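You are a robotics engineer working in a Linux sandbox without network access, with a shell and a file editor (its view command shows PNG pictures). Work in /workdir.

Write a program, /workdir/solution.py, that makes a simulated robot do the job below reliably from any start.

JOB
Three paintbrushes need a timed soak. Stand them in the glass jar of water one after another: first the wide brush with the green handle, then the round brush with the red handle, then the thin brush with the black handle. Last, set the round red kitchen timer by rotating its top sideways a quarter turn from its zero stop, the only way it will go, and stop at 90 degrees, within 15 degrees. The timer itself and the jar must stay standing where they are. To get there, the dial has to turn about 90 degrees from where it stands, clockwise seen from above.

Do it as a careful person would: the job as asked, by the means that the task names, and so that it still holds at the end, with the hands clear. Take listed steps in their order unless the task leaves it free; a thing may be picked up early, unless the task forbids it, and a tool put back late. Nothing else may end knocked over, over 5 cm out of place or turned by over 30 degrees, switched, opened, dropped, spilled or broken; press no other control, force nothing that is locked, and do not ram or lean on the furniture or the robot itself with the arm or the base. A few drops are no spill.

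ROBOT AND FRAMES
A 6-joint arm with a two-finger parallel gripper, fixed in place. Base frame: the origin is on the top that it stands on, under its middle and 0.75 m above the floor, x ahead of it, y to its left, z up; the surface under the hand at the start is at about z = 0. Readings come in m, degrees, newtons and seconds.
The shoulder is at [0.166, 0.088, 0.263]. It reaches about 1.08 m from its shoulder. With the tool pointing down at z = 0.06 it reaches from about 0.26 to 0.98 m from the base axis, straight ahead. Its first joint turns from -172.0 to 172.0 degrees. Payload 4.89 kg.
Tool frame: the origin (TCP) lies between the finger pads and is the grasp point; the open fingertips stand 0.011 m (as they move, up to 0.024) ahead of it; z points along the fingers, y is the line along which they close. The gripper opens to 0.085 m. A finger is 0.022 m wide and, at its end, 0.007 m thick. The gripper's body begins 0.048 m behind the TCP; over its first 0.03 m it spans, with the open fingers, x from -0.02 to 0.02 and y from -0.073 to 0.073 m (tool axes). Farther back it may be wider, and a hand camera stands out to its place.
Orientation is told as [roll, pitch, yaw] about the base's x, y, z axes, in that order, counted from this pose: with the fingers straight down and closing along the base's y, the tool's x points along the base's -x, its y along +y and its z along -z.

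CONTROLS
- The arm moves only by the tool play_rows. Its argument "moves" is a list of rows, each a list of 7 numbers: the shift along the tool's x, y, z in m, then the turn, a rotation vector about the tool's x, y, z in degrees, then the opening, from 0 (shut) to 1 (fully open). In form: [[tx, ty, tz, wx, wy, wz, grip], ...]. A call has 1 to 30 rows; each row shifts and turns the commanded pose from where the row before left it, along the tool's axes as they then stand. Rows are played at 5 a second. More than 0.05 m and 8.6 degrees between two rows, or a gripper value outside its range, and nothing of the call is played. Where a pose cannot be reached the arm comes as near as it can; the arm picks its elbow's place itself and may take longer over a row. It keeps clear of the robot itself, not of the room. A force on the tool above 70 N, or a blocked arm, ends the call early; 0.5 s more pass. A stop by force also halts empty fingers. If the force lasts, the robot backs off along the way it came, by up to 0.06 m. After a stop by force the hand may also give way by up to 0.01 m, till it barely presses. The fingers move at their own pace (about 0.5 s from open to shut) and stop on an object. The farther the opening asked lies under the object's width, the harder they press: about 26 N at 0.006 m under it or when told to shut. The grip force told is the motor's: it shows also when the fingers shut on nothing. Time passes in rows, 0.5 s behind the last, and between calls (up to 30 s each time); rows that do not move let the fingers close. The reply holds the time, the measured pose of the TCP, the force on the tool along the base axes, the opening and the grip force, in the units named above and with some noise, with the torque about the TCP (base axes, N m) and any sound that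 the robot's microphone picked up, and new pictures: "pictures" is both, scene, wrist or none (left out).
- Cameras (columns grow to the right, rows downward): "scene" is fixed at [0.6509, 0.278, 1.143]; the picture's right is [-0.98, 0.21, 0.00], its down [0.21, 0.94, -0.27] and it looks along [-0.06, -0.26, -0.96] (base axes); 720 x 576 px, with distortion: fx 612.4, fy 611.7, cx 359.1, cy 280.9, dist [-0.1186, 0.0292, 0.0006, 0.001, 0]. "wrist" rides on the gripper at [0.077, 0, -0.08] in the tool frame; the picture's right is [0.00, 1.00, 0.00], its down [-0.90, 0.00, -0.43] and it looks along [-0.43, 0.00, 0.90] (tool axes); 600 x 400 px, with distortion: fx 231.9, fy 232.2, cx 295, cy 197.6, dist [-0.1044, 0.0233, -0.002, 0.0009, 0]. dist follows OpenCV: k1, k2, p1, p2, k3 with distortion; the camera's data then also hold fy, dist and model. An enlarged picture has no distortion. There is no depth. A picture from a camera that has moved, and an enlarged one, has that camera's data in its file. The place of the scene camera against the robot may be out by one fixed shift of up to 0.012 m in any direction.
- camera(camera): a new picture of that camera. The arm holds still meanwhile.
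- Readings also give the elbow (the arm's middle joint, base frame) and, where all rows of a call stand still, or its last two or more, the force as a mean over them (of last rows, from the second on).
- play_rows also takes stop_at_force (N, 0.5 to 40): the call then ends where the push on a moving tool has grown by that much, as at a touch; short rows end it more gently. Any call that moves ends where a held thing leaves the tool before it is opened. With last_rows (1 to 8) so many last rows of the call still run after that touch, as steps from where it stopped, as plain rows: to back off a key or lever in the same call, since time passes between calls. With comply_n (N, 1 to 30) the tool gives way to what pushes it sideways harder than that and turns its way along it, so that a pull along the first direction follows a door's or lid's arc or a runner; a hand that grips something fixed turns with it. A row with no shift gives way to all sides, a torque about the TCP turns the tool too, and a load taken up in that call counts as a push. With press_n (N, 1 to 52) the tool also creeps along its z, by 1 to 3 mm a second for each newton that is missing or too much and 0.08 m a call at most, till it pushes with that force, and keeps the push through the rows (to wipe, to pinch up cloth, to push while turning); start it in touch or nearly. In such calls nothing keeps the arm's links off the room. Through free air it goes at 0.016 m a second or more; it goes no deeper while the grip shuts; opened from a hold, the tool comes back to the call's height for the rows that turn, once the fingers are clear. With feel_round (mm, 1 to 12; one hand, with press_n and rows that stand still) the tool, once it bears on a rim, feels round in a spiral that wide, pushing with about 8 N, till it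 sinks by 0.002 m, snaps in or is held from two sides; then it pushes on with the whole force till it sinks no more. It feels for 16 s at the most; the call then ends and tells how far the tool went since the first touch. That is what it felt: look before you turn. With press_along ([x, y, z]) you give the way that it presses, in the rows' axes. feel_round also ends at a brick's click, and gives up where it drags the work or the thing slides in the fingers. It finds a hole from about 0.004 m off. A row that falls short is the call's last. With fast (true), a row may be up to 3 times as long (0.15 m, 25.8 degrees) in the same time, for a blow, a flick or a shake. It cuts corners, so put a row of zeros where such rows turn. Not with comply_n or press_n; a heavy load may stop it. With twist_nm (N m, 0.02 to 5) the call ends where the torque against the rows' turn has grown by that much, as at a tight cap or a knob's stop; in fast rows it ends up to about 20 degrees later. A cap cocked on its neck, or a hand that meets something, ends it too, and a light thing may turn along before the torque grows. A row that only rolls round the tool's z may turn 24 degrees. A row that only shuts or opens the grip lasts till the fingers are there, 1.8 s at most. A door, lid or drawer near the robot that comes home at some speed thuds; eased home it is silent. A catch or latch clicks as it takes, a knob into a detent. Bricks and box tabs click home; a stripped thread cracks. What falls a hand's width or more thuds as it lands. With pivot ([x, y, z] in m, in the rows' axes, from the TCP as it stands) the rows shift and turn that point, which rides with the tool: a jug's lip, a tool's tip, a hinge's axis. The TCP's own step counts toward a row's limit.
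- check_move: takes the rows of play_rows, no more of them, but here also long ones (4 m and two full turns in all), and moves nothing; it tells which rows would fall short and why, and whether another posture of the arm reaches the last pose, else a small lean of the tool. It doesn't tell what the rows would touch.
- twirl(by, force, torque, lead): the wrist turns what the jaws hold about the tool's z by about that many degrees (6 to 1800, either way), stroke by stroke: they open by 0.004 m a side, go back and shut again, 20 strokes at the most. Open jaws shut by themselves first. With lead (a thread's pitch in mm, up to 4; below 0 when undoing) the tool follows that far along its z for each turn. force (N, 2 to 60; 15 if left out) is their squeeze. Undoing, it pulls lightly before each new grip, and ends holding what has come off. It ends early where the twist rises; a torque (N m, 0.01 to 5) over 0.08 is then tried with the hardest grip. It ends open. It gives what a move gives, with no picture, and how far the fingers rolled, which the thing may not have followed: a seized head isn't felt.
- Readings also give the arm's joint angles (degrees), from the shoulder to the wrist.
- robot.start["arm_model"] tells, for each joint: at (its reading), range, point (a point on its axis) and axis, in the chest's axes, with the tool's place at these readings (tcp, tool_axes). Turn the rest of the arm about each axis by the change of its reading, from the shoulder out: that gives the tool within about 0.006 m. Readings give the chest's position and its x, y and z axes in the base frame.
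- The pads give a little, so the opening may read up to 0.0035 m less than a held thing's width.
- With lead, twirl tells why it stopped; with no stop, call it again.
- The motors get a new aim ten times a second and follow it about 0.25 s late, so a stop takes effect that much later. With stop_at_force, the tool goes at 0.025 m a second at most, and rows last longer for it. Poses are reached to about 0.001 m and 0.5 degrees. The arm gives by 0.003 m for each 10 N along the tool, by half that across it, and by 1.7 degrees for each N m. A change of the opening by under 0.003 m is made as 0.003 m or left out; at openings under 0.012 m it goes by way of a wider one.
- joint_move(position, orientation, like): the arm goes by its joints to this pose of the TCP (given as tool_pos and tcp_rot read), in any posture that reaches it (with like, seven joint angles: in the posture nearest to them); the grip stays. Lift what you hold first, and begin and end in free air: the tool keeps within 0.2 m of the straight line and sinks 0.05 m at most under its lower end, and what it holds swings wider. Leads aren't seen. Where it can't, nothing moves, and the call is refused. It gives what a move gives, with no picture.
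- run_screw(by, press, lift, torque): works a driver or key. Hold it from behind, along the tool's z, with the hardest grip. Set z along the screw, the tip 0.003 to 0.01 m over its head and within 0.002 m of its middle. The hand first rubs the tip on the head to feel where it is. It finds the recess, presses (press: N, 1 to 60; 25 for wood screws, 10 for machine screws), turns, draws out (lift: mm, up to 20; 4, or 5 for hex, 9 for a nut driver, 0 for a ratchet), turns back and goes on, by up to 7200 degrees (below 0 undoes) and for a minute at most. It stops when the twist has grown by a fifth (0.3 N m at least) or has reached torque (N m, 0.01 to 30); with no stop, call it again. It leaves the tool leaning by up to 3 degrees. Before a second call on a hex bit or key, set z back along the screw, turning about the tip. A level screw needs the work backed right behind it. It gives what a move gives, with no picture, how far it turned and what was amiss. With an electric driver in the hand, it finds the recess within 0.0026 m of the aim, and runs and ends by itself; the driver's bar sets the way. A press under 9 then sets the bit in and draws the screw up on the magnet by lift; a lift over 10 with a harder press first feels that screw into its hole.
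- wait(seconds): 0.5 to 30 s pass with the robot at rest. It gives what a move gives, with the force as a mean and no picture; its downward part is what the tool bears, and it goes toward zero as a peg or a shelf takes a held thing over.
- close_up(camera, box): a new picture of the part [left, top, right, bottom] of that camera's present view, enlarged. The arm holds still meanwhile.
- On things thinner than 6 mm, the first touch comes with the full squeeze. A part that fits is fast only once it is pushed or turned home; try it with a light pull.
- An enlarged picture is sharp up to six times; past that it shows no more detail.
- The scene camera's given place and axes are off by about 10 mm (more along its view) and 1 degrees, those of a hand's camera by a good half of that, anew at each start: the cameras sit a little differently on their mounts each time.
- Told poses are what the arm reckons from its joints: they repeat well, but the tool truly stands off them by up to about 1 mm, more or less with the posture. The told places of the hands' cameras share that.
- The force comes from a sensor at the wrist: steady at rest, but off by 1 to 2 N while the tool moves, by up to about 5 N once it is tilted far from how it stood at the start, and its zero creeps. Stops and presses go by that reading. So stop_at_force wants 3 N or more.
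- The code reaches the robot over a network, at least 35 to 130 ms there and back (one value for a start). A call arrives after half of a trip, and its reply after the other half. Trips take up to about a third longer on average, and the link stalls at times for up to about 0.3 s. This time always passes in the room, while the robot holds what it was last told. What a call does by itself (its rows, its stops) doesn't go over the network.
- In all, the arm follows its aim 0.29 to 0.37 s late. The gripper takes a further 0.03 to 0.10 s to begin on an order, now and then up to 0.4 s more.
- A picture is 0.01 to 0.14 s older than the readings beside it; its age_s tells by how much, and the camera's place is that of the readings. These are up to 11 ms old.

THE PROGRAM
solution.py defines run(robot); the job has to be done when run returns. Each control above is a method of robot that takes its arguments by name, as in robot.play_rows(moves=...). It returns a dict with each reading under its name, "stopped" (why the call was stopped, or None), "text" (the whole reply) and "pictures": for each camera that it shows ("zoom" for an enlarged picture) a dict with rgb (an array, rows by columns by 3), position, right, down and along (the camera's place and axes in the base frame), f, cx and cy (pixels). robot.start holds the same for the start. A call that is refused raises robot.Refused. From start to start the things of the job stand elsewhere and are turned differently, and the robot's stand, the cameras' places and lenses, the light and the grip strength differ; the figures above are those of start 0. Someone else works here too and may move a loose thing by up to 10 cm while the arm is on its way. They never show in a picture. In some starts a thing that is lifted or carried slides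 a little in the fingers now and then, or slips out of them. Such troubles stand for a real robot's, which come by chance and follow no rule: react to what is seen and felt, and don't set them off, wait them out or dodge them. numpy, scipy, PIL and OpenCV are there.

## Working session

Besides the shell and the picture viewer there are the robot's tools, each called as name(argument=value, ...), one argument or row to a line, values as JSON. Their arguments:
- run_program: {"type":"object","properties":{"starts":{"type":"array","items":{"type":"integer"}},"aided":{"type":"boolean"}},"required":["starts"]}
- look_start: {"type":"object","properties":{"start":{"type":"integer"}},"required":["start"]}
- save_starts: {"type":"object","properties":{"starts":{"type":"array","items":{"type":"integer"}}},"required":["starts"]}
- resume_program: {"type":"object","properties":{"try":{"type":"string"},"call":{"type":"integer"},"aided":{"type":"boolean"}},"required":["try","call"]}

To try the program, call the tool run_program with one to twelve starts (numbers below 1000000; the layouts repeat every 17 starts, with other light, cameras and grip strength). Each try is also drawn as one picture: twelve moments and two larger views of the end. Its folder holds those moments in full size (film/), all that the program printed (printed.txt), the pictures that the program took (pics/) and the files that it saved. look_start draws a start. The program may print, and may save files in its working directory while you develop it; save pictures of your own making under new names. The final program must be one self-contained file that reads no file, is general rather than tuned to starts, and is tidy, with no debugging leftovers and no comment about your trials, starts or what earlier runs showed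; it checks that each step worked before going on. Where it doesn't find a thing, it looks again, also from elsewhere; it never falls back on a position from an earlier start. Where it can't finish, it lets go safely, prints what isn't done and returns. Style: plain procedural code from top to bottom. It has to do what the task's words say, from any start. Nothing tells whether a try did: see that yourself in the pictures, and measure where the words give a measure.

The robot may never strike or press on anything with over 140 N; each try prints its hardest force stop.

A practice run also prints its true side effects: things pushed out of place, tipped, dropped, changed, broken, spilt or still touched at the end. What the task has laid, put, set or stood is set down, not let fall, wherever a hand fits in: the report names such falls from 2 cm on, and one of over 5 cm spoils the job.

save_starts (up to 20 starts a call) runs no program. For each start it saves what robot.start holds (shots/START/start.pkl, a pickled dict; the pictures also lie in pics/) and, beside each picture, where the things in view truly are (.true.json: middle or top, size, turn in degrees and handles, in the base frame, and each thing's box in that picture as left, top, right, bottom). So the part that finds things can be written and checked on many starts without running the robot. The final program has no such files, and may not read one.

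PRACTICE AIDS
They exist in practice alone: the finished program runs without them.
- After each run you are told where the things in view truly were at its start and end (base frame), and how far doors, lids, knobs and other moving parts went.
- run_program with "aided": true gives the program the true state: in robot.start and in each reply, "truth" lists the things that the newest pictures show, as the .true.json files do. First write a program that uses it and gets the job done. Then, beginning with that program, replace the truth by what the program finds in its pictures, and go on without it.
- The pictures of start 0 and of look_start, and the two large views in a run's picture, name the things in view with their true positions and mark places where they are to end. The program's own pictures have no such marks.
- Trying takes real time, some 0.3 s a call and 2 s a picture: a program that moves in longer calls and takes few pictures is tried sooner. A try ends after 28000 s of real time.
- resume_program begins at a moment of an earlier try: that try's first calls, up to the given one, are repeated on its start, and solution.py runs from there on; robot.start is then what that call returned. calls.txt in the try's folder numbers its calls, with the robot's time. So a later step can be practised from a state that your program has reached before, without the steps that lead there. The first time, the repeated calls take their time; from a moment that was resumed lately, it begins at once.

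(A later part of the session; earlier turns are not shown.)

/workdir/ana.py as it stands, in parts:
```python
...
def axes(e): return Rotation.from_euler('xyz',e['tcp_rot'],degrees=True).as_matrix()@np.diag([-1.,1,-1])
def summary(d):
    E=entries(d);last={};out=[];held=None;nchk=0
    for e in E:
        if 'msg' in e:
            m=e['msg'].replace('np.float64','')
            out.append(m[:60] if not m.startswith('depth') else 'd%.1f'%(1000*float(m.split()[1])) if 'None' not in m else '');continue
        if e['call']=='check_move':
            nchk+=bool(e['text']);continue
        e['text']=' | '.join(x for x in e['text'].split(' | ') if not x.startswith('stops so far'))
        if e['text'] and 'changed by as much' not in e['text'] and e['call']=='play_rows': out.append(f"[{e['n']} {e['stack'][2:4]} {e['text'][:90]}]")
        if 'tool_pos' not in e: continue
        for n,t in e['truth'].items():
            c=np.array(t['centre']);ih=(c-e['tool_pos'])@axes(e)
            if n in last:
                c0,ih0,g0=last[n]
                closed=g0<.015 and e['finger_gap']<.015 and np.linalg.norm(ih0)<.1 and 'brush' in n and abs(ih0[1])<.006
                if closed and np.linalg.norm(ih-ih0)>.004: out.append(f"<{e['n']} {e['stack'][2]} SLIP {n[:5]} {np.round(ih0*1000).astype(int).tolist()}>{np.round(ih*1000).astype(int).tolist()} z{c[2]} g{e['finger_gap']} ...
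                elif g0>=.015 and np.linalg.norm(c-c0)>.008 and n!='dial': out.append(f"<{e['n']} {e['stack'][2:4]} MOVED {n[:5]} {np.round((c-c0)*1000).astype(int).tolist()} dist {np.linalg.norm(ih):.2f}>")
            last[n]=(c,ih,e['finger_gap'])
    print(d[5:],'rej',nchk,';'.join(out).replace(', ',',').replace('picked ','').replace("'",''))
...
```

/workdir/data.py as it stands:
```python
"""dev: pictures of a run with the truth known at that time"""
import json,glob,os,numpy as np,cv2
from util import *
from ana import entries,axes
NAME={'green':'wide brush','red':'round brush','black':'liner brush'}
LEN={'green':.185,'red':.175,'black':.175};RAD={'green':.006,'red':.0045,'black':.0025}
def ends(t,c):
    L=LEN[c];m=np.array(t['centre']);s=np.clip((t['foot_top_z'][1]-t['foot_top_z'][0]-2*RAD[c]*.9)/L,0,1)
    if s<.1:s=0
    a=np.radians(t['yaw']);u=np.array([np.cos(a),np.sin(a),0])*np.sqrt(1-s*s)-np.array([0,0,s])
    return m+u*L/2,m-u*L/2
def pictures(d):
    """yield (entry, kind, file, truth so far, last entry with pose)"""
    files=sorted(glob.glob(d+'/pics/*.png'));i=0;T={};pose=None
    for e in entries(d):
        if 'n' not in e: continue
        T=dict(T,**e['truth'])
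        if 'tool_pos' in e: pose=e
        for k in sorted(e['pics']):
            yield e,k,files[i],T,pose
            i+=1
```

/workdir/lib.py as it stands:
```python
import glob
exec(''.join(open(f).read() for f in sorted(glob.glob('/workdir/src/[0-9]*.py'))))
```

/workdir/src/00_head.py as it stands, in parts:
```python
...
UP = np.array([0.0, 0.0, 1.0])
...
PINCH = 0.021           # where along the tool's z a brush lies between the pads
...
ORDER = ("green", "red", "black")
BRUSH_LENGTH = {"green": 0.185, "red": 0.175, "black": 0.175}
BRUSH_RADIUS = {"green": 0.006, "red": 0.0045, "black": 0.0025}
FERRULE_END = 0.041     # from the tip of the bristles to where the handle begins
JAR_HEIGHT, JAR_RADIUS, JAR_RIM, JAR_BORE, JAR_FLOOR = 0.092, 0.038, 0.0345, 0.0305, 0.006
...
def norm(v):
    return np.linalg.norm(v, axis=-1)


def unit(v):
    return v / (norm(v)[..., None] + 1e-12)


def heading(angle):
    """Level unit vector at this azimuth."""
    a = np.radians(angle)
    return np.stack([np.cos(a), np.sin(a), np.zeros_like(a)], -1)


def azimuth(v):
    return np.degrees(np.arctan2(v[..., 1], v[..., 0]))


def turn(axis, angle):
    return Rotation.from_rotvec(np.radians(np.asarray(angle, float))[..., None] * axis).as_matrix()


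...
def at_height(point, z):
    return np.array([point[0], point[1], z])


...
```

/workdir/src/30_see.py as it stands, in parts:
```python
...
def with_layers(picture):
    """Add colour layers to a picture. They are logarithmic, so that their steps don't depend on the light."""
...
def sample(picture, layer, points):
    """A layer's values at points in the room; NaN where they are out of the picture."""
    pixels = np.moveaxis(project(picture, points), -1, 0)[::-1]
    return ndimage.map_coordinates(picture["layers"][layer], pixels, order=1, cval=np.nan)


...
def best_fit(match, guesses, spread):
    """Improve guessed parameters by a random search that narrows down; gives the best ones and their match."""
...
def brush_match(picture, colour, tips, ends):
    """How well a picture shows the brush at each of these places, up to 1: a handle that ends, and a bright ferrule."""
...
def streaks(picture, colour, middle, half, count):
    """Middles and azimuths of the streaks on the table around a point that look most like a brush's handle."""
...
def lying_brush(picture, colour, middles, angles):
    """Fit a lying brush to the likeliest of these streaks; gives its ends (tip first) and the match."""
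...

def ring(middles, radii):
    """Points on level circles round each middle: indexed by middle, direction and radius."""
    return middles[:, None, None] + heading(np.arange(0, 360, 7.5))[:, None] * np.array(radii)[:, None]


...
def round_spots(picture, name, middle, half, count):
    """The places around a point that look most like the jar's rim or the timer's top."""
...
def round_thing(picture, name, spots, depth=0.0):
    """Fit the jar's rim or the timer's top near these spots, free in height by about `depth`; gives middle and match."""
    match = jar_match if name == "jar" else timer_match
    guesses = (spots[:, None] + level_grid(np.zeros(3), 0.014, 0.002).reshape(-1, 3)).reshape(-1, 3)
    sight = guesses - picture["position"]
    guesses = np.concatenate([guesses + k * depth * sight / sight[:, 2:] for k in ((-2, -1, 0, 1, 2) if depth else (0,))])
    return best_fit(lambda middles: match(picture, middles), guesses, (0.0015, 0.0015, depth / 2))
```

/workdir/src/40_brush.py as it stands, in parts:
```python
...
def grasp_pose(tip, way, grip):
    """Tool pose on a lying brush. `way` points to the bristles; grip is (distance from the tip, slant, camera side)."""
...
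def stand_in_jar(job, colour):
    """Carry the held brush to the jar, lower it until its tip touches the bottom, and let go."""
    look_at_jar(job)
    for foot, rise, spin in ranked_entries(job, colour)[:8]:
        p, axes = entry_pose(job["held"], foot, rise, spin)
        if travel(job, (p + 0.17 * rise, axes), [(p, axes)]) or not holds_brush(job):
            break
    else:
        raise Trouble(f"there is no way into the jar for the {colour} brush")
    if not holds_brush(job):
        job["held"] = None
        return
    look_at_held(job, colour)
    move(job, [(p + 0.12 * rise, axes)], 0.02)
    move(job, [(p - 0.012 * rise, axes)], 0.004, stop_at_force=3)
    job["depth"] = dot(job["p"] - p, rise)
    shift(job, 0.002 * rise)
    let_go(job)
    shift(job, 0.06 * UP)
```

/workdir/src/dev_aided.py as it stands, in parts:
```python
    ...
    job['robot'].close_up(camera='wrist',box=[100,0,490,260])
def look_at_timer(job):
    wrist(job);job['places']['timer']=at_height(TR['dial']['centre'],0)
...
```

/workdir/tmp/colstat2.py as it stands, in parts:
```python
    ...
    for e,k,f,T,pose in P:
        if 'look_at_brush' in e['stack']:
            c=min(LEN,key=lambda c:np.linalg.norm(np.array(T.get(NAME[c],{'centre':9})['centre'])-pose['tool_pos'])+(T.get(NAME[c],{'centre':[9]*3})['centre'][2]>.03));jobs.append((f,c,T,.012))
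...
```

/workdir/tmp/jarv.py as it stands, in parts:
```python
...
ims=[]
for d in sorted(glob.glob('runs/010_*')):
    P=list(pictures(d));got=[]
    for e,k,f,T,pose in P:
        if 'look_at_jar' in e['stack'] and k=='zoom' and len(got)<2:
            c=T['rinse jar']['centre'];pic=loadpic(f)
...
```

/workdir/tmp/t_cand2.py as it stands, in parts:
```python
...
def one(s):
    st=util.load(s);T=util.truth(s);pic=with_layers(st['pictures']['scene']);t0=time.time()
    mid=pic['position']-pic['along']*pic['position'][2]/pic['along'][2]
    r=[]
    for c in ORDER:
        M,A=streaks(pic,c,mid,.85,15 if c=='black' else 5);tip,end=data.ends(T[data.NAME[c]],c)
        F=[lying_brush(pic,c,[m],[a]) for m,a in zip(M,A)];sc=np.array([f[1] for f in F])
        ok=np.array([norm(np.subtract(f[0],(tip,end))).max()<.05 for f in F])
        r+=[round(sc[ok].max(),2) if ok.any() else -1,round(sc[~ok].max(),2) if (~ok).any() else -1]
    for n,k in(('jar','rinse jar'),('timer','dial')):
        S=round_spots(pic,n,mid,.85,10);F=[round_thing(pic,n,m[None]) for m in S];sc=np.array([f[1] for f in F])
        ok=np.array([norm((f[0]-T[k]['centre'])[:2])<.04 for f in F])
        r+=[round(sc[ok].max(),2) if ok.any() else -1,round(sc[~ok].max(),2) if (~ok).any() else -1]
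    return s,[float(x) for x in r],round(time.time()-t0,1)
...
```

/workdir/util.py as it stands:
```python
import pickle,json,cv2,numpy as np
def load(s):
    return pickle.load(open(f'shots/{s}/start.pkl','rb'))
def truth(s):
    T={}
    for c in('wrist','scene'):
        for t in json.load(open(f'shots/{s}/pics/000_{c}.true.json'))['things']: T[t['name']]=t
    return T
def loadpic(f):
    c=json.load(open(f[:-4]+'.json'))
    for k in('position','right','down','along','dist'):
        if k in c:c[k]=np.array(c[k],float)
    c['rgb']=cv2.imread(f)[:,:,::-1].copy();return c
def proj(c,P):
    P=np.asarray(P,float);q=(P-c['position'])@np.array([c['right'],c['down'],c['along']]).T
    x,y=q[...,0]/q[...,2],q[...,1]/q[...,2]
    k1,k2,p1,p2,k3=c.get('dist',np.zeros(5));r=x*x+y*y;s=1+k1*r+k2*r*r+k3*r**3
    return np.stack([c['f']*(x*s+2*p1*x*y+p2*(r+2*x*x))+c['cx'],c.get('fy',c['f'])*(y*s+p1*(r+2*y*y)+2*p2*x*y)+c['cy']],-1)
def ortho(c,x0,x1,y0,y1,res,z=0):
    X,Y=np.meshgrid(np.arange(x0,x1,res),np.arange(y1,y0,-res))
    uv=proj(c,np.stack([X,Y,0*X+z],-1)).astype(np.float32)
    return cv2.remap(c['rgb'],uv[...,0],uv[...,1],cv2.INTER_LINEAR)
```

```bash
cd /workdir && cat > tmp/t_fine.py <<'EOF'
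import sys,time;sys.path.insert(0,'.')
from lib import *
import data,util,glob
from data import NAME
R=lambda v:np.round(np.array(v)*1000,1).tolist()
for d in sorted(glob.glob('runs/010_*')):
    P=list(data.pictures(d));T0={}
    for p in P[::-1]: T0.update(p[3])
    T0.update(P[6][3]);out=[]
    for i,c in enumerate(ORDER):
        pic=with_layers(util.loadpic(d+f'/pics/00{i+1}_zoom.png'));tip,end=data.ends(T0[NAME[c]],c);sc=[]
        for c2 in ORDER:
            E,s=lying_brush(pic,c2,*streaks(pic,c2,(tip+end)/2,.06,2)) if len(streaks(pic,c2,(tip+end)/2,.06,2)[0]) else (None,0)
            sc.append('%.2f'%s+('*' if E is not None and norm(np.subtract(E,(tip,end))).max()<.04 else ''))
        out.append(c+str(sc))
    for i,(n,k) in enumerate((('jar','rinse jar'),('timer','dial'))):
        pic=with_layers(util.loadpic(d+f'/pics/00{i+4}_zoom.png'));m,s=round_thing(pic,n,round_spots(pic,n,np.array(T0[k]['centre']),.06,2));out.append('%s %.2f'%(n,s))
    print(d[9:],' '.join(out).replace("'",''))
    # calibration
    V=[];J=[]
    for e,k,f,T,pose in P:
        if 'look_at_jar' in e['stack'] and k=='zoom':
            pic=with_layers(util.loadpic(f));c=np.array(T['rinse jar']['centre']);m,s=round_thing(pic,'jar',round_spots(pic,'jar',c,.06,2),.008)
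            ax=data.axes(pose);V.append((m,ax,s));J.append(at_height(c,.091))
    print('  jar err in tool axes',[(R((j-m)@ax),round(float(s),2)) for (m,ax,s),j in zip(V,J)])
    off=np.mean([(j-m)@ax for (m,ax,s),j in zip(V[:2],J)],0);out=[]
    for e,k,f,T,pose in P:
        if 'look_at_brush' in e['stack'] or 'look_at_timer' in e['stack']:
            pic=with_layers(util.loadpic(f));ax=data.axes(pose);pic['position']=pic['position']+ax@off
            if 'look_at_timer' in e['stack']:
                c=np.array(T['dial']['centre']);m,s=round_thing(pic,'timer',round_spots(pic,'timer',c,.06,2));out.append(('timer',R(((m-c)*[1,1,0])@ax)[:2],round(float(s),2)));continue
            c=min(ORDER,key=lambda c:np.linalg.norm(np.array(T.get(NAME[c],{'centre':9})['centre'])-pose['tool_pos'])+(T.get(NAME[c],{'centre':[9]*3})['centre'][2]>.03))
            tip,end=data.ends(T[NAME[c]],c);E,s=lying_brush(pic,c,*streaks(pic,c,(tip+end)/2,.13,3));w=unit(tip-end);D=np.mean(E,0)-(tip+end)/2
            out.append((c,R([D@w,D@np.cross(UP,w)]),round(float((azimuth(E[0]-E[1])-azimuth(w)+180)%360-180),1),round(float(s),2)))
    print('  ',str(out).replace("'",'').replace(', ',','))
EOF
python3 tmp/t_fine.py
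```

```text
start10 green[0.82*, 0.02, 0.19*] red[0.00, 0.81*, 0.13*] black[0.01, 0.08*, 0.81*] jar 0.69 timer 0.98
  jar err in tool axes [([2.6, -3.5, -12.3], 0.78), ([3.4, -2.2, -12.0], 0.78), ([-53.2, 30.6, 22.9], 0.19), ([18.3, -44.9, 13.2], 0.19), ([-10.2, 60.0, -19.3], 0.21), ([3.0, -2.1, -13.0], 0.76), ([48.7, -40.7, 5.8], 0.19), ([19.2, -45.4, 10.7], 0.18)]
   [(green,[-2.1,-0.8],1.0,0.77),(green,[0.1,0.6],1.5,0.69),(red,[3.0,0.4],0.9,0.73),(black,[-0.7,-0.7],0.1,0.63),(timer,[1.8,0.6],0.86),(timer,[1.7,0.3],0.87)]
start15 green[0.96*, 0.02*, 0.21*] red[-0.03*, 0.87*, 0.21*] black[0.02, 0.13*, 0.86*] jar 0.34 timer 0.97
  jar err in tool axes [([2.5, -2.7, -2.1], 0.79), ([2.2, -0.5, -2.7], 0.77), ([-48.2, -42.1, 19.7], 0.12), ([2.7, -0.7, -3.5], 0.77), ([2.0, -2.0, 0.5], 0.66), ([2.7, -0.3, -1.1], 0.74), ([2.1, -1.2, -0.8], 0.75), ([2.5, -0.3, -1.2], 0.73)]
   [(green,[5.0,0.4],-0.3,0.83),(red,[2.9,-0.1],0.4,0.71),(black,[-1.8,0.6],-0.4,0.67),(black,[-0.2,0.3],-0.2,0.63),(timer,[2.7,-0.5],0.89)]
start3 green[0.78*, 0.03*, 0.15] red[0.22, 0.90*, 0.19] black[0.03, 0.03*, 0.76*] jar 0.46 timer 0.98
  jar err in tool axes [([1.9, -3.6, 17.0], 0.77), ([2.2, -2.3, 15.6], 0.73), ([-59.0, 18.5, 13.7], 0.14), ([2.3, -2.5, 14.5], 0.75), ([1.5, -3.5, 16.5], 0.67), ([2.3, -2.8, 14.9], 0.74), ([2.1, -3.8, 17.6], 0.71), ([2.3, -2.7, 15.2], 0.73)]
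   [(green,[0.3,0.4],0.4,0.79),(green,[3.2,0.8],-0.3,0.83),(red,[-2.0,0.3],0.3,0.7),(red,[2.2,0.6],0.6,0.73),(black,[-0.6,-0.0],0.6,0.61),(black,[-0.5,-0.2],-0.2,0.64),(timer,[1.9,0.7],0.97)]
start4 green[0.89*, 0.05, 0.25] red[-0.01, 0.81*, 0.22*] black[0.01*, 0.12*, 0.74*] jar 0.50 timer 0.96
  jar err in tool axes [([-2.4, 2.9, 4.6], 0.77), ([-0.4, 1.9, 4.2], 0.75), ([-2.5, 3.9, 6.9], 0.64), ([-0.7, 2.9, 5.6], 0.77), ([-2.3, 4.0, 5.6], 0.69), ([-0.5, 2.7, 5.3], 0.76), ([-2.6, 4.1, 6.3], 0.72), ([-1.2, 3.3, 5.1], 0.74)]
   [(green,[4.3,-0.8],0.3,0.73),(green,[-0.2,0.5],0.3,0.76),(red,[2.0,0.4],0.0,0.76),(red,[0.3,0.2],1.1,0.71),(black,[-0.1,0.1],1.4,0.43),(timer,[1.2,-0.2],0.85)]
start5 green[0.87*, 0.04, 0.40] red[-0.01, 0.85*, 0.25*] black[0.04, 0.05*, 0.69*] jar 0.58 timer 0.98
  jar err in tool axes [([-3.0, 0.2, 5.7], 0.8), ([-3.9, -0.5, 5.8], 0.76), ([-5.7, -1.1, 10.6], 0.66), ([-3.8, -1.0, 7.3], 0.78), ([-4.3, -1.3, 7.6], 0.7), ([-4.3, -1.0, 8.0], 0.76), ([-4.7, 0.1, 7.4], 0.7), ([-3.6, -0.8, 7.9], 0.74)]
   [(green,[5.1,-0.6],-0.1,0.78),(red,[-3.7,1.1],-0.7,0.74),(red,[2.8,-0.4],-0.2,0.76),(black,[1.1,-0.4],-0.2,0.54),(timer,[5.0,-10.9],0.46),(timer,[0.3,10.4],0.45)]
start7 green[0.70*, 0.04, 0.27] red[0.01, 0.85*, 0.22] black[-0.03*, 0.12*, 0.70*] jar 0.50 timer 0.96
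  jar err in tool axes [([1.7, 3.6, 4.4], 0.77), ([0.5, 4.9, 5.0], 0.76), ([1.6, 3.9, 6.2], 0.68), ([0.1, 4.7, 2.6], 0.76), ([0.0, 4.6, 8.2], 0.66), ([0.3, 5.3, 2.8], 0.74), ([-0.3, 4.1, 6.4], 0.69), ([0.2, 5.4, 2.5], 0.72)]
   [(green,[-2.9,0.2],-0.8,0.64),(green,[-1.4,-0.4],-0.2,0.77),(red,[4.1,0.9],0.7,0.7),(black,[-1.2,0.9],0.0,0.52),(timer,[2.8,0.8],0.94)]
```

```bash
cd /workdir && python3 - <<'EOF'
s=open('src/30_see.py').read()
s=s.replace('''def ring(middles, radii):''','''def standing_brush(picture, colour, jar):
    """Fit a brush that stands in the jar on its bristles; gives its ends and the match."""
    widest = JAR_BORE - BRUSH_RADIUS[colour]

    def ends(guess):
        foot, mouth = (part * np.minimum(limit / (norm(part)[..., None] + 1e-9), 1)
                       for part, limit in ((guess[..., :2], JAR_RIM), (guess[..., 2:], widest + 0.002)))
        tip = jar + np.insert(foot, 2, JAR_FLOOR, -1)
        return tip, tip + BRUSH_LENGTH[colour] * unit(jar + np.insert(mouth, 2, JAR_HEIGHT, -1) - tip)

    guesses = [[*(JAR_BORE * heading(angle + skew)[:2]), *(share * widest * heading(angle)[:2])]
               for angle in np.arange(0, 360, 3.0) for skew in np.arange(90, 271, 12.0) for share in (1, 0.7, 0.3)]
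    guess, score = best_fit(lambda g: brush_match(picture, colour, *ends(g)), np.array(guesses), (0.004, 0.004, 0.002, 0.002))
    return ends(guess), score


def held_brush(picture, colour, p, axes, held):
    """Fit the brush in the hand, which may have slid or swung between the pads; gives its ends (tool axes), match."""
    pinch = np.array([0, 0, PINCH])

    def ends(guess):
        slide, swing, aside, skew = np.moveaxis(guess, -1, 0)
        spin = turn(np.array([0.0, 1, 0]), swing) @ turn(UP, skew)
        moved = [pinch + np.einsum("...ij,...j", spin, end - pinch + slide[..., None] * unit(held[0] - held[1]))
                 for end in held]
        return [end + aside[..., None] * (0, 1, 0) for end in moved]

    def match(guess):
        tip, end = (p + end @ axes.T for end in ends(guess))
        return brush_match(picture, colour, tip, end) - 1.5 * np.abs(guess[:, 0]) - np.abs(guess[:, 1]) / 1000

    guesses = list(itertools.product(np.arange(-0.012, 0.04, 0.004), np.arange(-60, 61, 3.0), (-0.002, 0, 0.002), (-1, 0, 1)))
    guess, score = best_fit(match, np.array(guesses), (0.002, 1.5, 0.001, 0.5))
    return np.array(ends(guess)), score


def ring(middles, radii):''')
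open('src/30_see.py','w').write(s)
EOF
cat > tmp/t_stand.py <<'EOF'
import sys,time;sys.path.insert(0,'.')
from lib import *
import data,util,glob
from data import NAME
R=lambda v:np.round(np.array(v)*1000).astype(int).tolist()
for d in sorted(glob.glob('runs/010_*')):
    P=list(data.pictures(d));V=[];print(d[9:]);out=[];out2=[]
    for i,(e,k,f,T,pose) in enumerate(P):
        ax=data.axes(pose);p=np.array(pose['tool_pos'])
        if 'look_at_jar' in e['stack'] and k=='zoom' and pose['finger_gap']>.02:
            pic=with_layers(util.loadpic(f));c=at_height(T['rinse jar']['centre'],.091)
            if len(V)<2:
                m,s=round_thing(pic,'jar',c[None],.008);V.append((c-m)@ax);off=np.mean(V,0);continue
            pic['position']=pic['position']+ax@off;o=[]
            for col in ORDER:
                E,s=standing_brush(pic,col,at_height(c,0));t=T[NAME[col]]
                o.append((round(float(s),2),R(norm(np.subtract(E,data.ends(t,col))))) if t['centre'][2]>.05 else round(float(s),2))
            out.append(o)
        if 'look_at_brush' in e['stack']:
            col0=min(ORDER,key=lambda c:np.linalg.norm(np.array(T.get(NAME[c],{'centre':9})['centre'])-p)+(T.get(NAME[c],{'centre':[9]*3})['centre'][2]>.03))
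            sl=np.degrees(np.arcsin(ax[2,0]));L=BRUSH_LENGTH[col0];tip=np.array(data.ends(T[NAME[col0]],col0)[0]);w=unit(ax[:,0]*[1,1,0])
            pp,aa=grasp_pose(tip,w,(L-.047,sl,1));held=(np.array([tip,tip-L*w])-pp)@aa
        if 'look_at_held' in e['stack']:
            pic=with_layers(util.loadpic(f));pic['position']=pic['position']+ax@off
            E,s=held_brush(pic,col0,p,ax,held);c=(np.array(T[NAME[col0]]['centre'])-p)@ax
            a=lambda h:np.degrees(np.arctan2(*(h[0]-h[1])[[2,0]]))
            out2.append((col0[0],round(float(s),2),'true',R(c-held.mean(0)),'est',R(E.mean(0)-held.mean(0)),round(float(a(E)-a(held)))))
    print('  ',str(out).replace("'",'').replace(', ',','));print('  ',str(out2).replace("'",'').replace(', ',',').replace('),(',')\n    ('))
EOF
time python3 tmp/t_stand.py
```

```text
start10
   [[(0.6,[4,14]),0.1,0.1],[(0.65,[5,14]),(0.57,[1,7]),0.32],[(0.6,[6,15]),(0.6,[2,7]),(0.33,[7,14])]]
   [(g,0.78,true,[0,0,0],est,[12,-2,34],18)
    (g,0.68,true,[3,0,3],est,[14,0,30],15)
    (r,0.74,true,[1,0,-1],est,[9,1,33],20)
    (r,0.4,true,[0,1,-1],est,[13,1,34],18)
    (b,0.86,true,[1,0,-1],est,[10,1,37],22)
    (b,0.38,true,[1,0,0],est,[-23,1,39],47)]
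start15
   [[(0.36,[12,45]),0.15,0.27],[(0.31,[4,10]),(0.49,[1,8]),0.11],[(0.32,[4,12]),(0.43,[1,8]),(0.42,[6,11])]]
   [(g,0.8,true,[1,0,0],est,[13,1,38],19)
    (g,0.58,true,[1,1,0],est,[14,0,37],18)
    (r,0.76,true,[1,1,-1],est,[11,1,39],22)
    (r,0.69,true,[0,1,-1],est,[12,1,39],21)
    (b,0.86,true,[1,0,-1],est,[10,0,42],23)
    (b,0.79,true,[2,0,-1],est,[11,0,41],23)]
start3
   [[(0.64,[7,23]),0.06,0.23],[(0.65,[7,25]),(0.63,[1,6]),0.36],[(0.65,[7,26]),(0.63,[1,7]),(0.34,[26,9])]]
   [(g,0.74,true,[1,1,0],est,[16,2,43],20)
    (g,0.5,true,[2,0,0],est,[17,2,44],19)
    (r,0.58,true,[1,1,0],est,[8,2,26],17)
    (r,0.44,true,[1,1,-1],est,[5,2,22],16)
    (b,0.7,true,[1,0,-1],est,[10,2,34],22)
    (b,0.43,true,[1,1,-1],est,[-24,3,43],51)]
start4
   [[(0.37,[3,9]),0.05,0.22],[(0.33,[3,7]),(0.41,[1,6]),0.23],[(0.56,[7,14]),(0.44,[1,7]),(0.56,[16,24])]]
   [(g,0.75,true,[1,0,0],est,[15,-1,40],19)
    (g,0.58,true,[1,1,-1],est,[15,-1,40],19)
    (r,0.68,true,[1,0,-1],est,[9,-1,29],18)
    (r,0.58,true,[2,0,-1],est,[11,-1,35],20)
    (b,0.88,true,[1,0,-1],est,[10,-1,44],24)
    (b,0.76,true,[2,1,-1],est,[11,-1,41],22)]
start5
   [[(0.54,[4,9]),0.06,0.07],[(0.59,[0,7]),(0.57,[4,3]),0.39],[(0.57,[8,15]),(0.51,[3,9]),(0.33,[23,8])]]
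   [(g,0.77,true,[-1,0,-1],est,[14,1,38],19)
    (g,0.58,true,[0,0,0],est,[17,1,38],17)
    (r,0.73,true,[1,0,0],est,[12,1,39],21)
    (r,0.33,true,[1,0,0],est,[4,1,4],2)
    (b,0.79,true,[1,0,-1],est,[11,0,38],21)
    (b,0.44,true,[1,0,-1],est,[-12,1,13],24)]
start7
   [[(0.56,[3,12]),0.12,0.22],[(0.52,[2,9]),(0.47,[3,9]),0.31],[(0.6,[9,19]),(0.47,[3,10]),(0.42,[13,40])]]
   [(g,0.82,true,[1,-1,0],est,[14,-2,42],20)
    (g,0.52,true,[0,0,5],est,[4,0,32],21)
    (r,0.69,true,[1,1,-1],est,[10,-1,37],22)
    (r,0.39,true,[0,0,0],est,[-23,-1,12],37)
    (b,0.68,true,[0,-1,-1],est,[4,-2,15],15)
    (b,0.44,true,[0,-1,-1],est,[4,-1,25],22)]
real	0m22.387s
user	0m21.001s
sys	0m1.450s
```

```bash
cd /workdir && sed -e "s/if 'look_at_held' in e\['stack'\]:/if 'look_at_jar' in e['stack'] and k=='wrist' and pose['finger_gap']<.02:/" -e "s/            for col in ORDER:/            for col in ():/" -e "s/            a=lambda h:/            im=pic['rgb'][:,220:370,::-1].copy();[cv2.circle(im,tuple(map(int,u-[220,0])),3,(0,255,255),1) for u in project(pic,p+np.array([E[0],E[0]+.041*unit(E[1]-E[0]),E[1]])@ax.T)];IM.append(im)\n            a=lambda h:/" -e "s/^R=lambda/IM=[];R=lambda/" tmp/t_stand.py > tmp/t_held.py; echo "from sheet import sheet;sheet(IM,'tmp/a.png',9,210)" >> tmp/t_held.py; python3 tmp/t_held.py | grep -v '\[\[\]'
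```

```text
start10
   [(g,0.74,true,[2,0,2],est,[5,0,11],7)
    (r,0.72,true,[1,0,-1],est,[4,0,8],6)
    (b,0.66,true,[1,0,-1],est,[11,1,43],24)]
start15
   [(g,0.75,true,[2,0,0],est,[5,0,9],6)
    (r,0.71,true,[1,0,-1],est,[4,0,8],6)
    (b,0.48,true,[1,0,-2],est,[6,-1,-41],-62)]
start3
   [(g,0.75,true,[2,1,0],est,[5,1,11],7)
    (r,0.79,true,[1,0,0],est,[4,1,8],6)
    (b,0.65,true,[1,0,-1],est,[12,2,46],27)]
start4
   [(g,0.71,true,[1,1,0],est,[5,0,11],8)
    (r,0.7,true,[2,1,-1],est,[4,-1,8],6)
    (b,0.49,true,[1,0,-1],est,[3,2,-41],-64)]
start5
   [(g,0.78,true,[0,1,0],est,[2,1,9],7)
    (r,0.75,true,[1,0,-1],est,[3,1,7],5)
    (b,0.75,true,[1,0,-1],est,[4,0,11],9)]
start7
   [(g,0.72,true,[-1,0,5],est,[2,0,13],11)
    (r,0.76,true,[0,1,-1],est,[3,0,8],7)
    (b,0.45,true,[-1,0,-1],est,[7,-2,26],21)]
```

View /workdir/tmp/a.png

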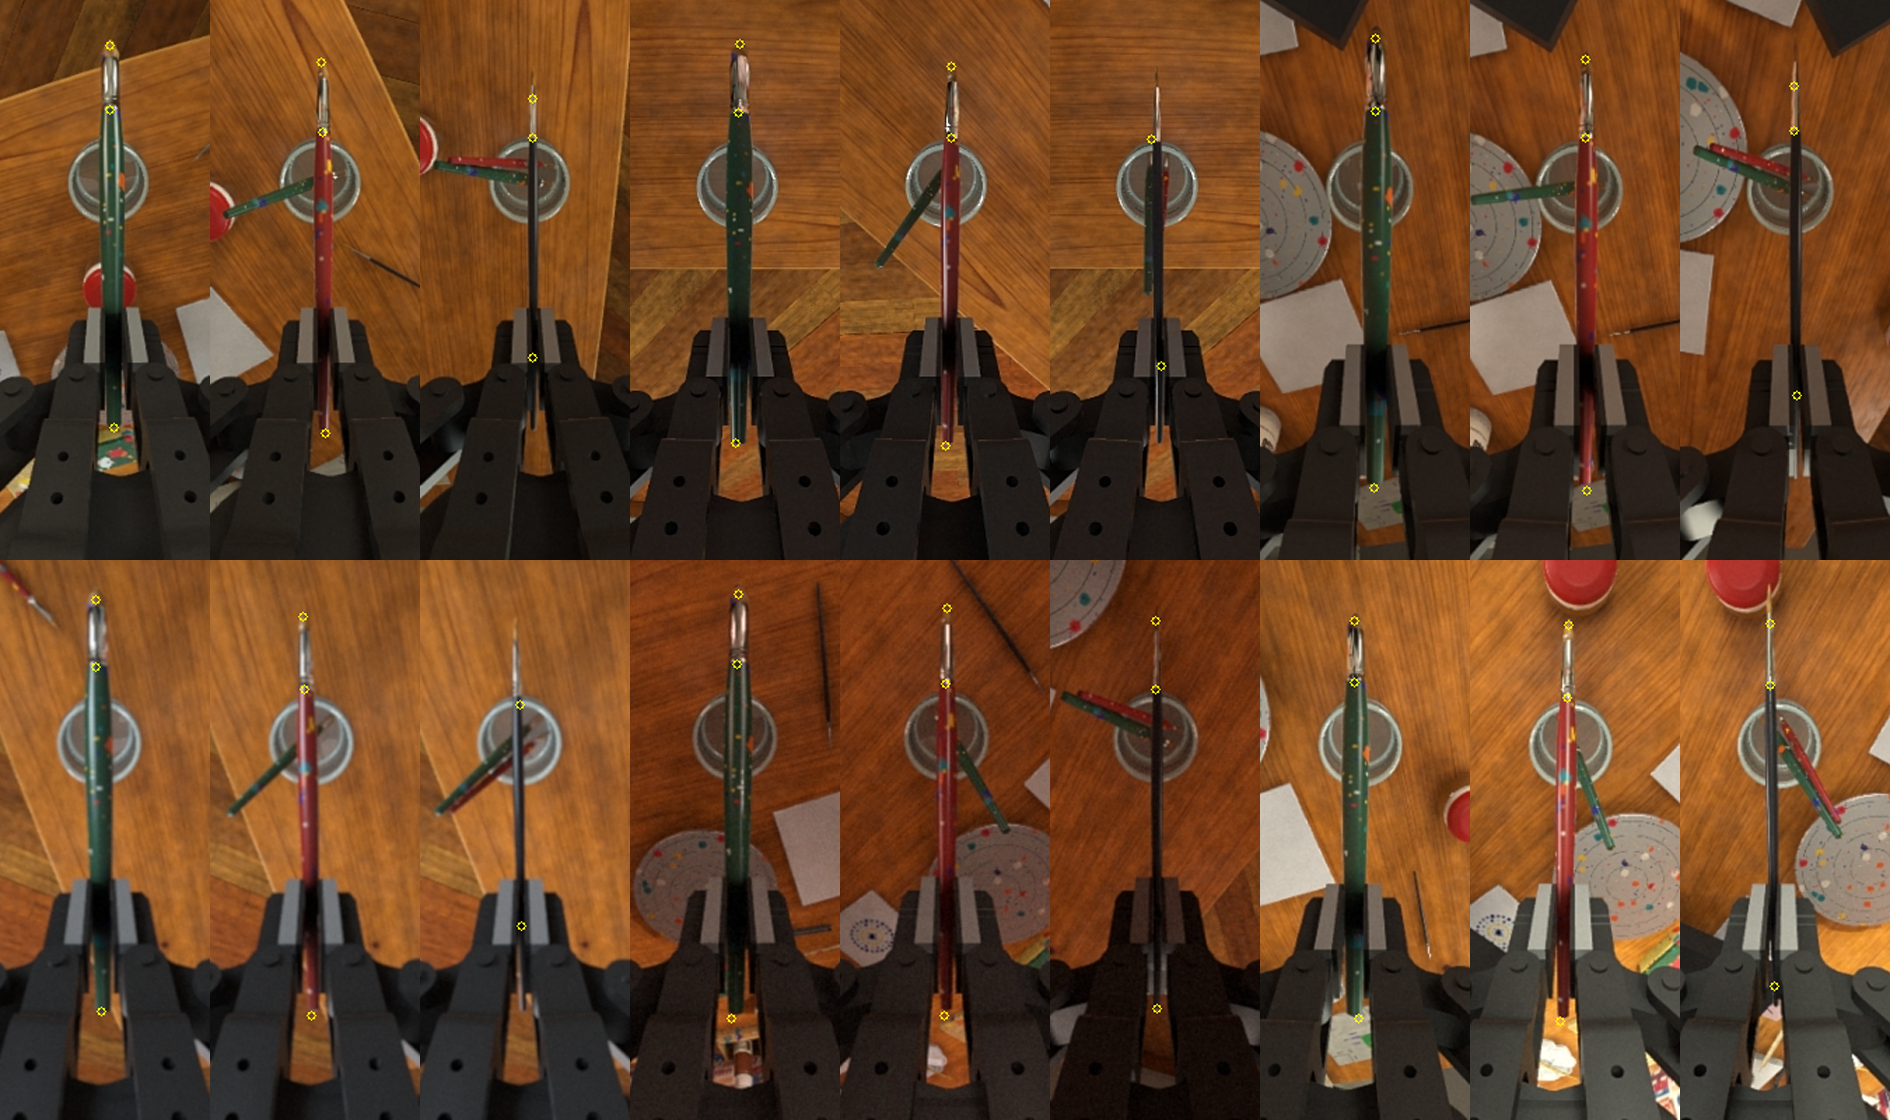

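```bash
cd /workdir && python3 - <<'EOF'
s=open('src/30_see.py').read()
a=s.index('def held_brush');b=s.index('def ring(')
s=s[:a]+'''def brush_profile(picture, colour, tips, ends, reach):
    """Colours along a brush from its bristles to `reach`, by which it can be told how it has moved in the hand."""
    stations = np.arange(0.008, reach, 0.0007)
    way = unit(ends - tips)[..., None, None, :]
    across = unit(np.cross(way, tips[..., None, None, :] - picture["position"]))
    width = BRUSH_RADIUS[colour] * np.interp(stations, (0.013, 0.075), (0.25, 0.6))
    points = tips[..., None, None, :] + stations[:, None, None] * way + np.outer(width, (-1, 0, 1))[..., None] * across
    tint, warmth, blue = (sample(picture, layer, points).mean(-1) for layer in ("tint", "warmth", "b"))
    blue -= np.median(np.nan_to_num(blue[..., stations > FERRULE_END]), -1, keepdims=True)
    return np.concatenate([2 * tint, warmth, np.clip(blue, 0, 0.6)], -1)


def moved_in_hand(ends, reach, slide, swing):
    """A held brush's ends (tool axes) after it has slid between the pads and swung about them."""
    way = unit(ends[0] - ends[1])
    pivot = ends[0] - reach * way
    spin = turn(np.array([0.0, 1, 0]), swing)
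    return [pivot + np.einsum("...ij,...j", spin, end - pivot + slide[..., None] * way) for end in ends]


def held_brush(picture, colour, p, axes, gripped):
    """How far the brush has slid and swung since it was gripped, and the mismatch that is left."""
    ends, reach, profile = gripped

    def match(guess):
        tips, butts = (p + end @ axes.T for end in moved_in_hand(ends, reach, guess[:, 0], guess[:, 1]))
        differs = np.abs(brush_profile(picture, colour, tips, butts, reach - 0.02) - profile)
        return -np.nan_to_num(np.minimum(differs, 0.5), nan=0.3).mean(-1) - 0.3 * np.abs(guess[:, 0]) - np.abs(guess[:, 1]) / 5000

    guesses = list(itertools.product(np.arange(-0.015, 0.04, 0.002), np.arange(-60, 40, 1.0)))
    return best_fit(match, np.array(guesses), (0.001, 0.7))


'''+s[b:]
open('src/30_see.py','w').write(s)
EOF
cat > tmp/t_held.py <<'EOF'
import sys,time;sys.path.insert(0,'.')
from lib import *
import data,util,glob
from data import NAME
R=lambda v:np.round(np.array(v)*1000).astype(int).tolist()
for d in sorted(glob.glob('runs/010_*')):
    P=list(data.pictures(d));V=[];out2=[];G=None
    for i,(e,k,f,T,pose) in enumerate(P):
        ax=data.axes(pose);p=np.array(pose['tool_pos'])
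        if 'look_at_jar' in e['stack'] and k=='zoom' and len(V)<2:
            pic=with_layers(util.loadpic(f));c=at_height(T['rinse jar']['centre'],.091)
            m,s=round_thing(pic,'jar',c[None],.008);V.append((c-m)@ax);off=np.mean(V,0);continue
        if 'look_at_brush' in e['stack']:
            col0=min(ORDER,key=lambda c:np.linalg.norm(np.array(T.get(NAME[c],{'centre':9})['centre'])-p)+(T.get(NAME[c],{'centre':[9]*3})['centre'][2]>.03))
            sl=np.degrees(np.arcsin(ax[2,0]));L=BRUSH_LENGTH[col0];tip=np.array(data.ends(T[NAME[col0]],col0)[0]);w=unit(ax[:,0]*[1,1,0])
            pp,aa=grasp_pose(tip,w,(L-.047,sl,1));held=(np.array([tip,tip-L*w])-pp)@aa;G=None
        if 'look_at_held' in e['stack'] or 'look_at_jar' in e['stack'] and k=='wrist' and pose['finger_gap']<.02:
            pic=with_layers(util.loadpic(f));pic['position']=pic['position']+ax@off
            c=(np.array(T[NAME[col0]]['centre'])-p)@ax
            if G is None:
                w=unit(held[0]-held[1]);Y=np.array([0,1.,0])
                en=lambda g:[held[j]+g[...,:1]*w+g[...,1+j:2+j]*Y for j in(0,1)]
                g,s=best_fit(lambda g:brush_match(pic,col0,*[p+x@ax.T for x in en(g)]),np.array(list(itertools.product(np.arange(-.008,.009,.002),*[np.arange(-.004,.0041,.001)]*2))),(.001,)*3)
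                E=np.array(en(g));G=(E,L-.047,brush_profile(pic,col0,*(p+E@ax.T),L-.067));c0=c;out2.append('\n   '+col0[0]+str(R(g)));continue
            g,s=held_brush(pic,col0,p,ax,G);E=np.array(moved_in_hand(G[0],G[1],*g))
            out2.append(str((round(float(s),2),'true',R(c-c0)[::2],'est',R(E.mean(0)-G[0].mean(0))[::2],R(g[0]),round(float(g[1]),1))))
    print(d[9:],' '.join(out2).replace("'",'').replace(', ',','))
EOF
time python3 tmp/t_held.py
```

```text
start10 
   g[0,-3,0] (-0.19,true,[1,2],est,[2,12],9,-10.2) (-0.17,true,[3,3],est,[16,48],44,-21.6) 
   r[0,0,1] (-0.13,true,[0,0],est,[1,0],1,0.6) (-0.23,true,[-1,0],est,[0,1],1,-0.4) 
   b[0,0,2] (-0.07,true,[0,0],est,[7,11],11,-6.6) (-0.16,true,[0,1],est,[12,38],35,-21.2)
start15 
   g[-6,1,-2] (-0.08,true,[1,0],est,[0,1],1,-1.1) (-0.17,true,[0,0],est,[1,2],2,-2.2) 
   r[0,1,-1] (-0.12,true,[0,0],est,[1,0],1,0.2) (-0.14,true,[-1,0],est,[1,0],1,0.2) 
   b[-1,-1,1] (-0.08,true,[0,-1],est,[0,0],0,0.8) (-0.11,true,[0,-1],est,[-1,0],-1,-1.1)
start3 
   g[2,2,-1] (-0.08,true,[1,0],est,[0,1],1,-0.4) (-0.2,true,[1,0],est,[-9,-26],-15,35.9) 
   r[0,2,1] (-0.11,true,[0,0],est,[0,0],1,-0.0) (-0.2,true,[1,-1],est,[-1,-24],-6,36.6) 
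   b[0,1,1] (-0.08,true,[0,0],est,[3,9],7,-8.0) (-0.14,true,[0,0],est,[-2,3],0,-4.7)
start4 
   g[1,-1,2] (-0.07,true,[0,0],est,[0,0],0,-0.2) (-0.13,true,[0,0],est,[1,1],1,-1.0) 
   r[0,-2,2] (-0.15,true,[0,0],est,[0,1],1,-0.5) (-0.17,true,[0,0],est,[0,2],1,-1.9) 
   b[-2,-2,2] (-0.09,true,[0,0],est,[0,0],0,-0.5) (-0.1,true,[1,0],est,[7,20],18,-13.7)
start5 
   g[-1,2,-1] (-0.11,true,[1,1],est,[0,0],0,-0.5) (-0.13,true,[0,1],est,[0,0],0,-0.5) 
   r[1,1,0] (-0.11,true,[1,-1],est,[0,0],0,0.1) (-0.18,true,[1,0],est,[0,0],0,0.2) 
   b[0,0,0] (-0.08,true,[0,0],est,[2,3],3,-1.9) (-0.15,true,[0,1],est,[8,-10],4,16.7)
start7 
   g[0,-1,1] (-0.1,true,[-2,5],est,[0,6],3,-6.0) (-0.16,true,[-2,5],est,[2,-1],2,2.9) 
   r[0,1,-2] (-0.1,true,[-1,1],est,[0,0],0,0.3) (-0.24,true,[-1,2],est,[-2,10],5,-12.2) 
   b[-1,-2,0] (-0.06,true,[-1,0],est,[0,1],0,-1.4) (-0.14,true,[-1,1],est,[-1,2],-1,-2.8)
real	0m34.011s
user	0m32.131s
sys	0m1.921s
```

```bash
cd /workdir && cat > tmp/t_jb.py <<'EOF'
import sys,time;sys.path.insert(0,'.')
from lib import *
import data,util,glob
from data import NAME
res={c:[] for c in ORDER};res2={c:[] for c in ORDER}
def edges(pic,col,tip,end,Y):
    w=unit(end-tip);S=np.arange(0,.2,.0003);r=BRUSH_RADIUS[col]
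    im=sample(pic,col,tip+S[:,None,None]*w+np.arange(-.008,.0081,.0003)[:,None]*Y);im=np.nan_to_num(im)
    k=ndimage.uniform_filter1d(im,int(r/.0003),1)
    out=[]
    for lo,hi,probe,sg in((.033,.055,(.055,.065),1),(BRUSH_LENGTH[col]-.012,BRUSH_LENGTH[col]+.01,(BRUSH_LENGTH[col]-.014,BRUSH_LENGTH[col]-.008),-1)):
        j=k[(S>probe[0])&(S<probe[1])].mean(0).argmax();g=sg*ndimage.gaussian_filter1d(k[:,j],3,order=1);g[(S<lo)|(S>hi)]=-9;out.append(S[g.argmax()]*1000)
    return out
for d in sorted(glob.glob('runs/010_*')):
    P=list(data.pictures(d));V=[]
    for i,(e,k,f,T,pose) in enumerate(P):
        ax=data.axes(pose);p=np.array(pose['tool_pos'])
        if 'look_at_jar' in e['stack'] and k=='zoom' and len(V)<2:
            pic=with_layers(util.loadpic(f));c=at_height(T['rinse jar']['centre'],.091)
            m,s=round_thing(pic,'jar',c[None],.008);V.append((c-m)@ax);off=np.mean(V,0);continue
        if 'look_at_brush' in e['stack']:
            col0=min(ORDER,key=lambda c:np.linalg.norm(np.array(T.get(NAME[c],{'centre':9})['centre'])-p)+(T.get(NAME[c],{'centre':[9]*3})['centre'][2]>.03))
            sl=np.degrees(np.arcsin(ax[2,0]));L=BRUSH_LENGTH[col0];tip,end=data.ends(T[NAME[col0]],col0);w=unit(ax[:,0]*[1,1,0])
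            pic=with_layers(util.loadpic(f));pic['position']=pic['position']+ax@off
            res2[col0].append(edges(pic,col0,tip,end,np.cross(UP,unit(tip-end))))
            pp,aa=grasp_pose(tip,w,(L-.047,sl,1));held=(np.array([tip,tip-L*w])-pp)@aa;G=None
        if 'look_at_jar' in e['stack'] and k=='wrist' and pose['finger_gap']<.02:
            pic=with_layers(util.loadpic(f));pic['position']=pic['position']+ax@off
            c=(np.array(T[NAME[col0]]['centre'])-p)@ax;h=held+(c-held.mean(0))*[1,0,1]
            res[col0].append(edges(pic,col0,*(p+h@ax.T),ax[:,1]))
for c in ORDER: print(c,'held',np.round(res[c],1).T.tolist(),'\n lying',np.round(res2[c],1).T.tolist())
EOF
python3 tmp/t_jb.py
```

```text
green held [[47.7, 40.8, 46.5, 40.5, 48.3, 42.9], [188.4, 177.6, 176.4, 177.0, 177.6, 180.9]] 
 lying [[42.9, 41.4, 40.8, 41.4, 40.8, 42.3, 41.1, 40.2, 42.6, 41.4], [174.9, 179.4, 178.8, 179.4, 178.8, 179.4, 177.9, 177.9, 174.9, 179.1]]
red held [[40.8, 39.9, 40.2, 41.7, 42.0, 40.5], [167.7, 167.1, 167.7, 167.4, 167.1, 166.8]] 
 lying [[41.1, 39.0, 42.3, 41.1, 43.5, 40.5, 43.2, 40.2, 40.5], [169.8, 169.8, 168.3, 170.1, 170.7, 169.2, 171.6, 169.5, 169.2]]
black held [[42.0, 41.1, 41.7, 42.9, 42.3, 41.7], [171.9, 173.1, 181.2, 177.6, 179.7, 176.7]] 
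 lying [[41.4, 42.9, 41.1, 41.4, 41.4, 41.1, 40.5, 41.7], [169.5, 169.5, 170.4, 169.8, 170.1, 169.5, 169.5, 169.2]]
```

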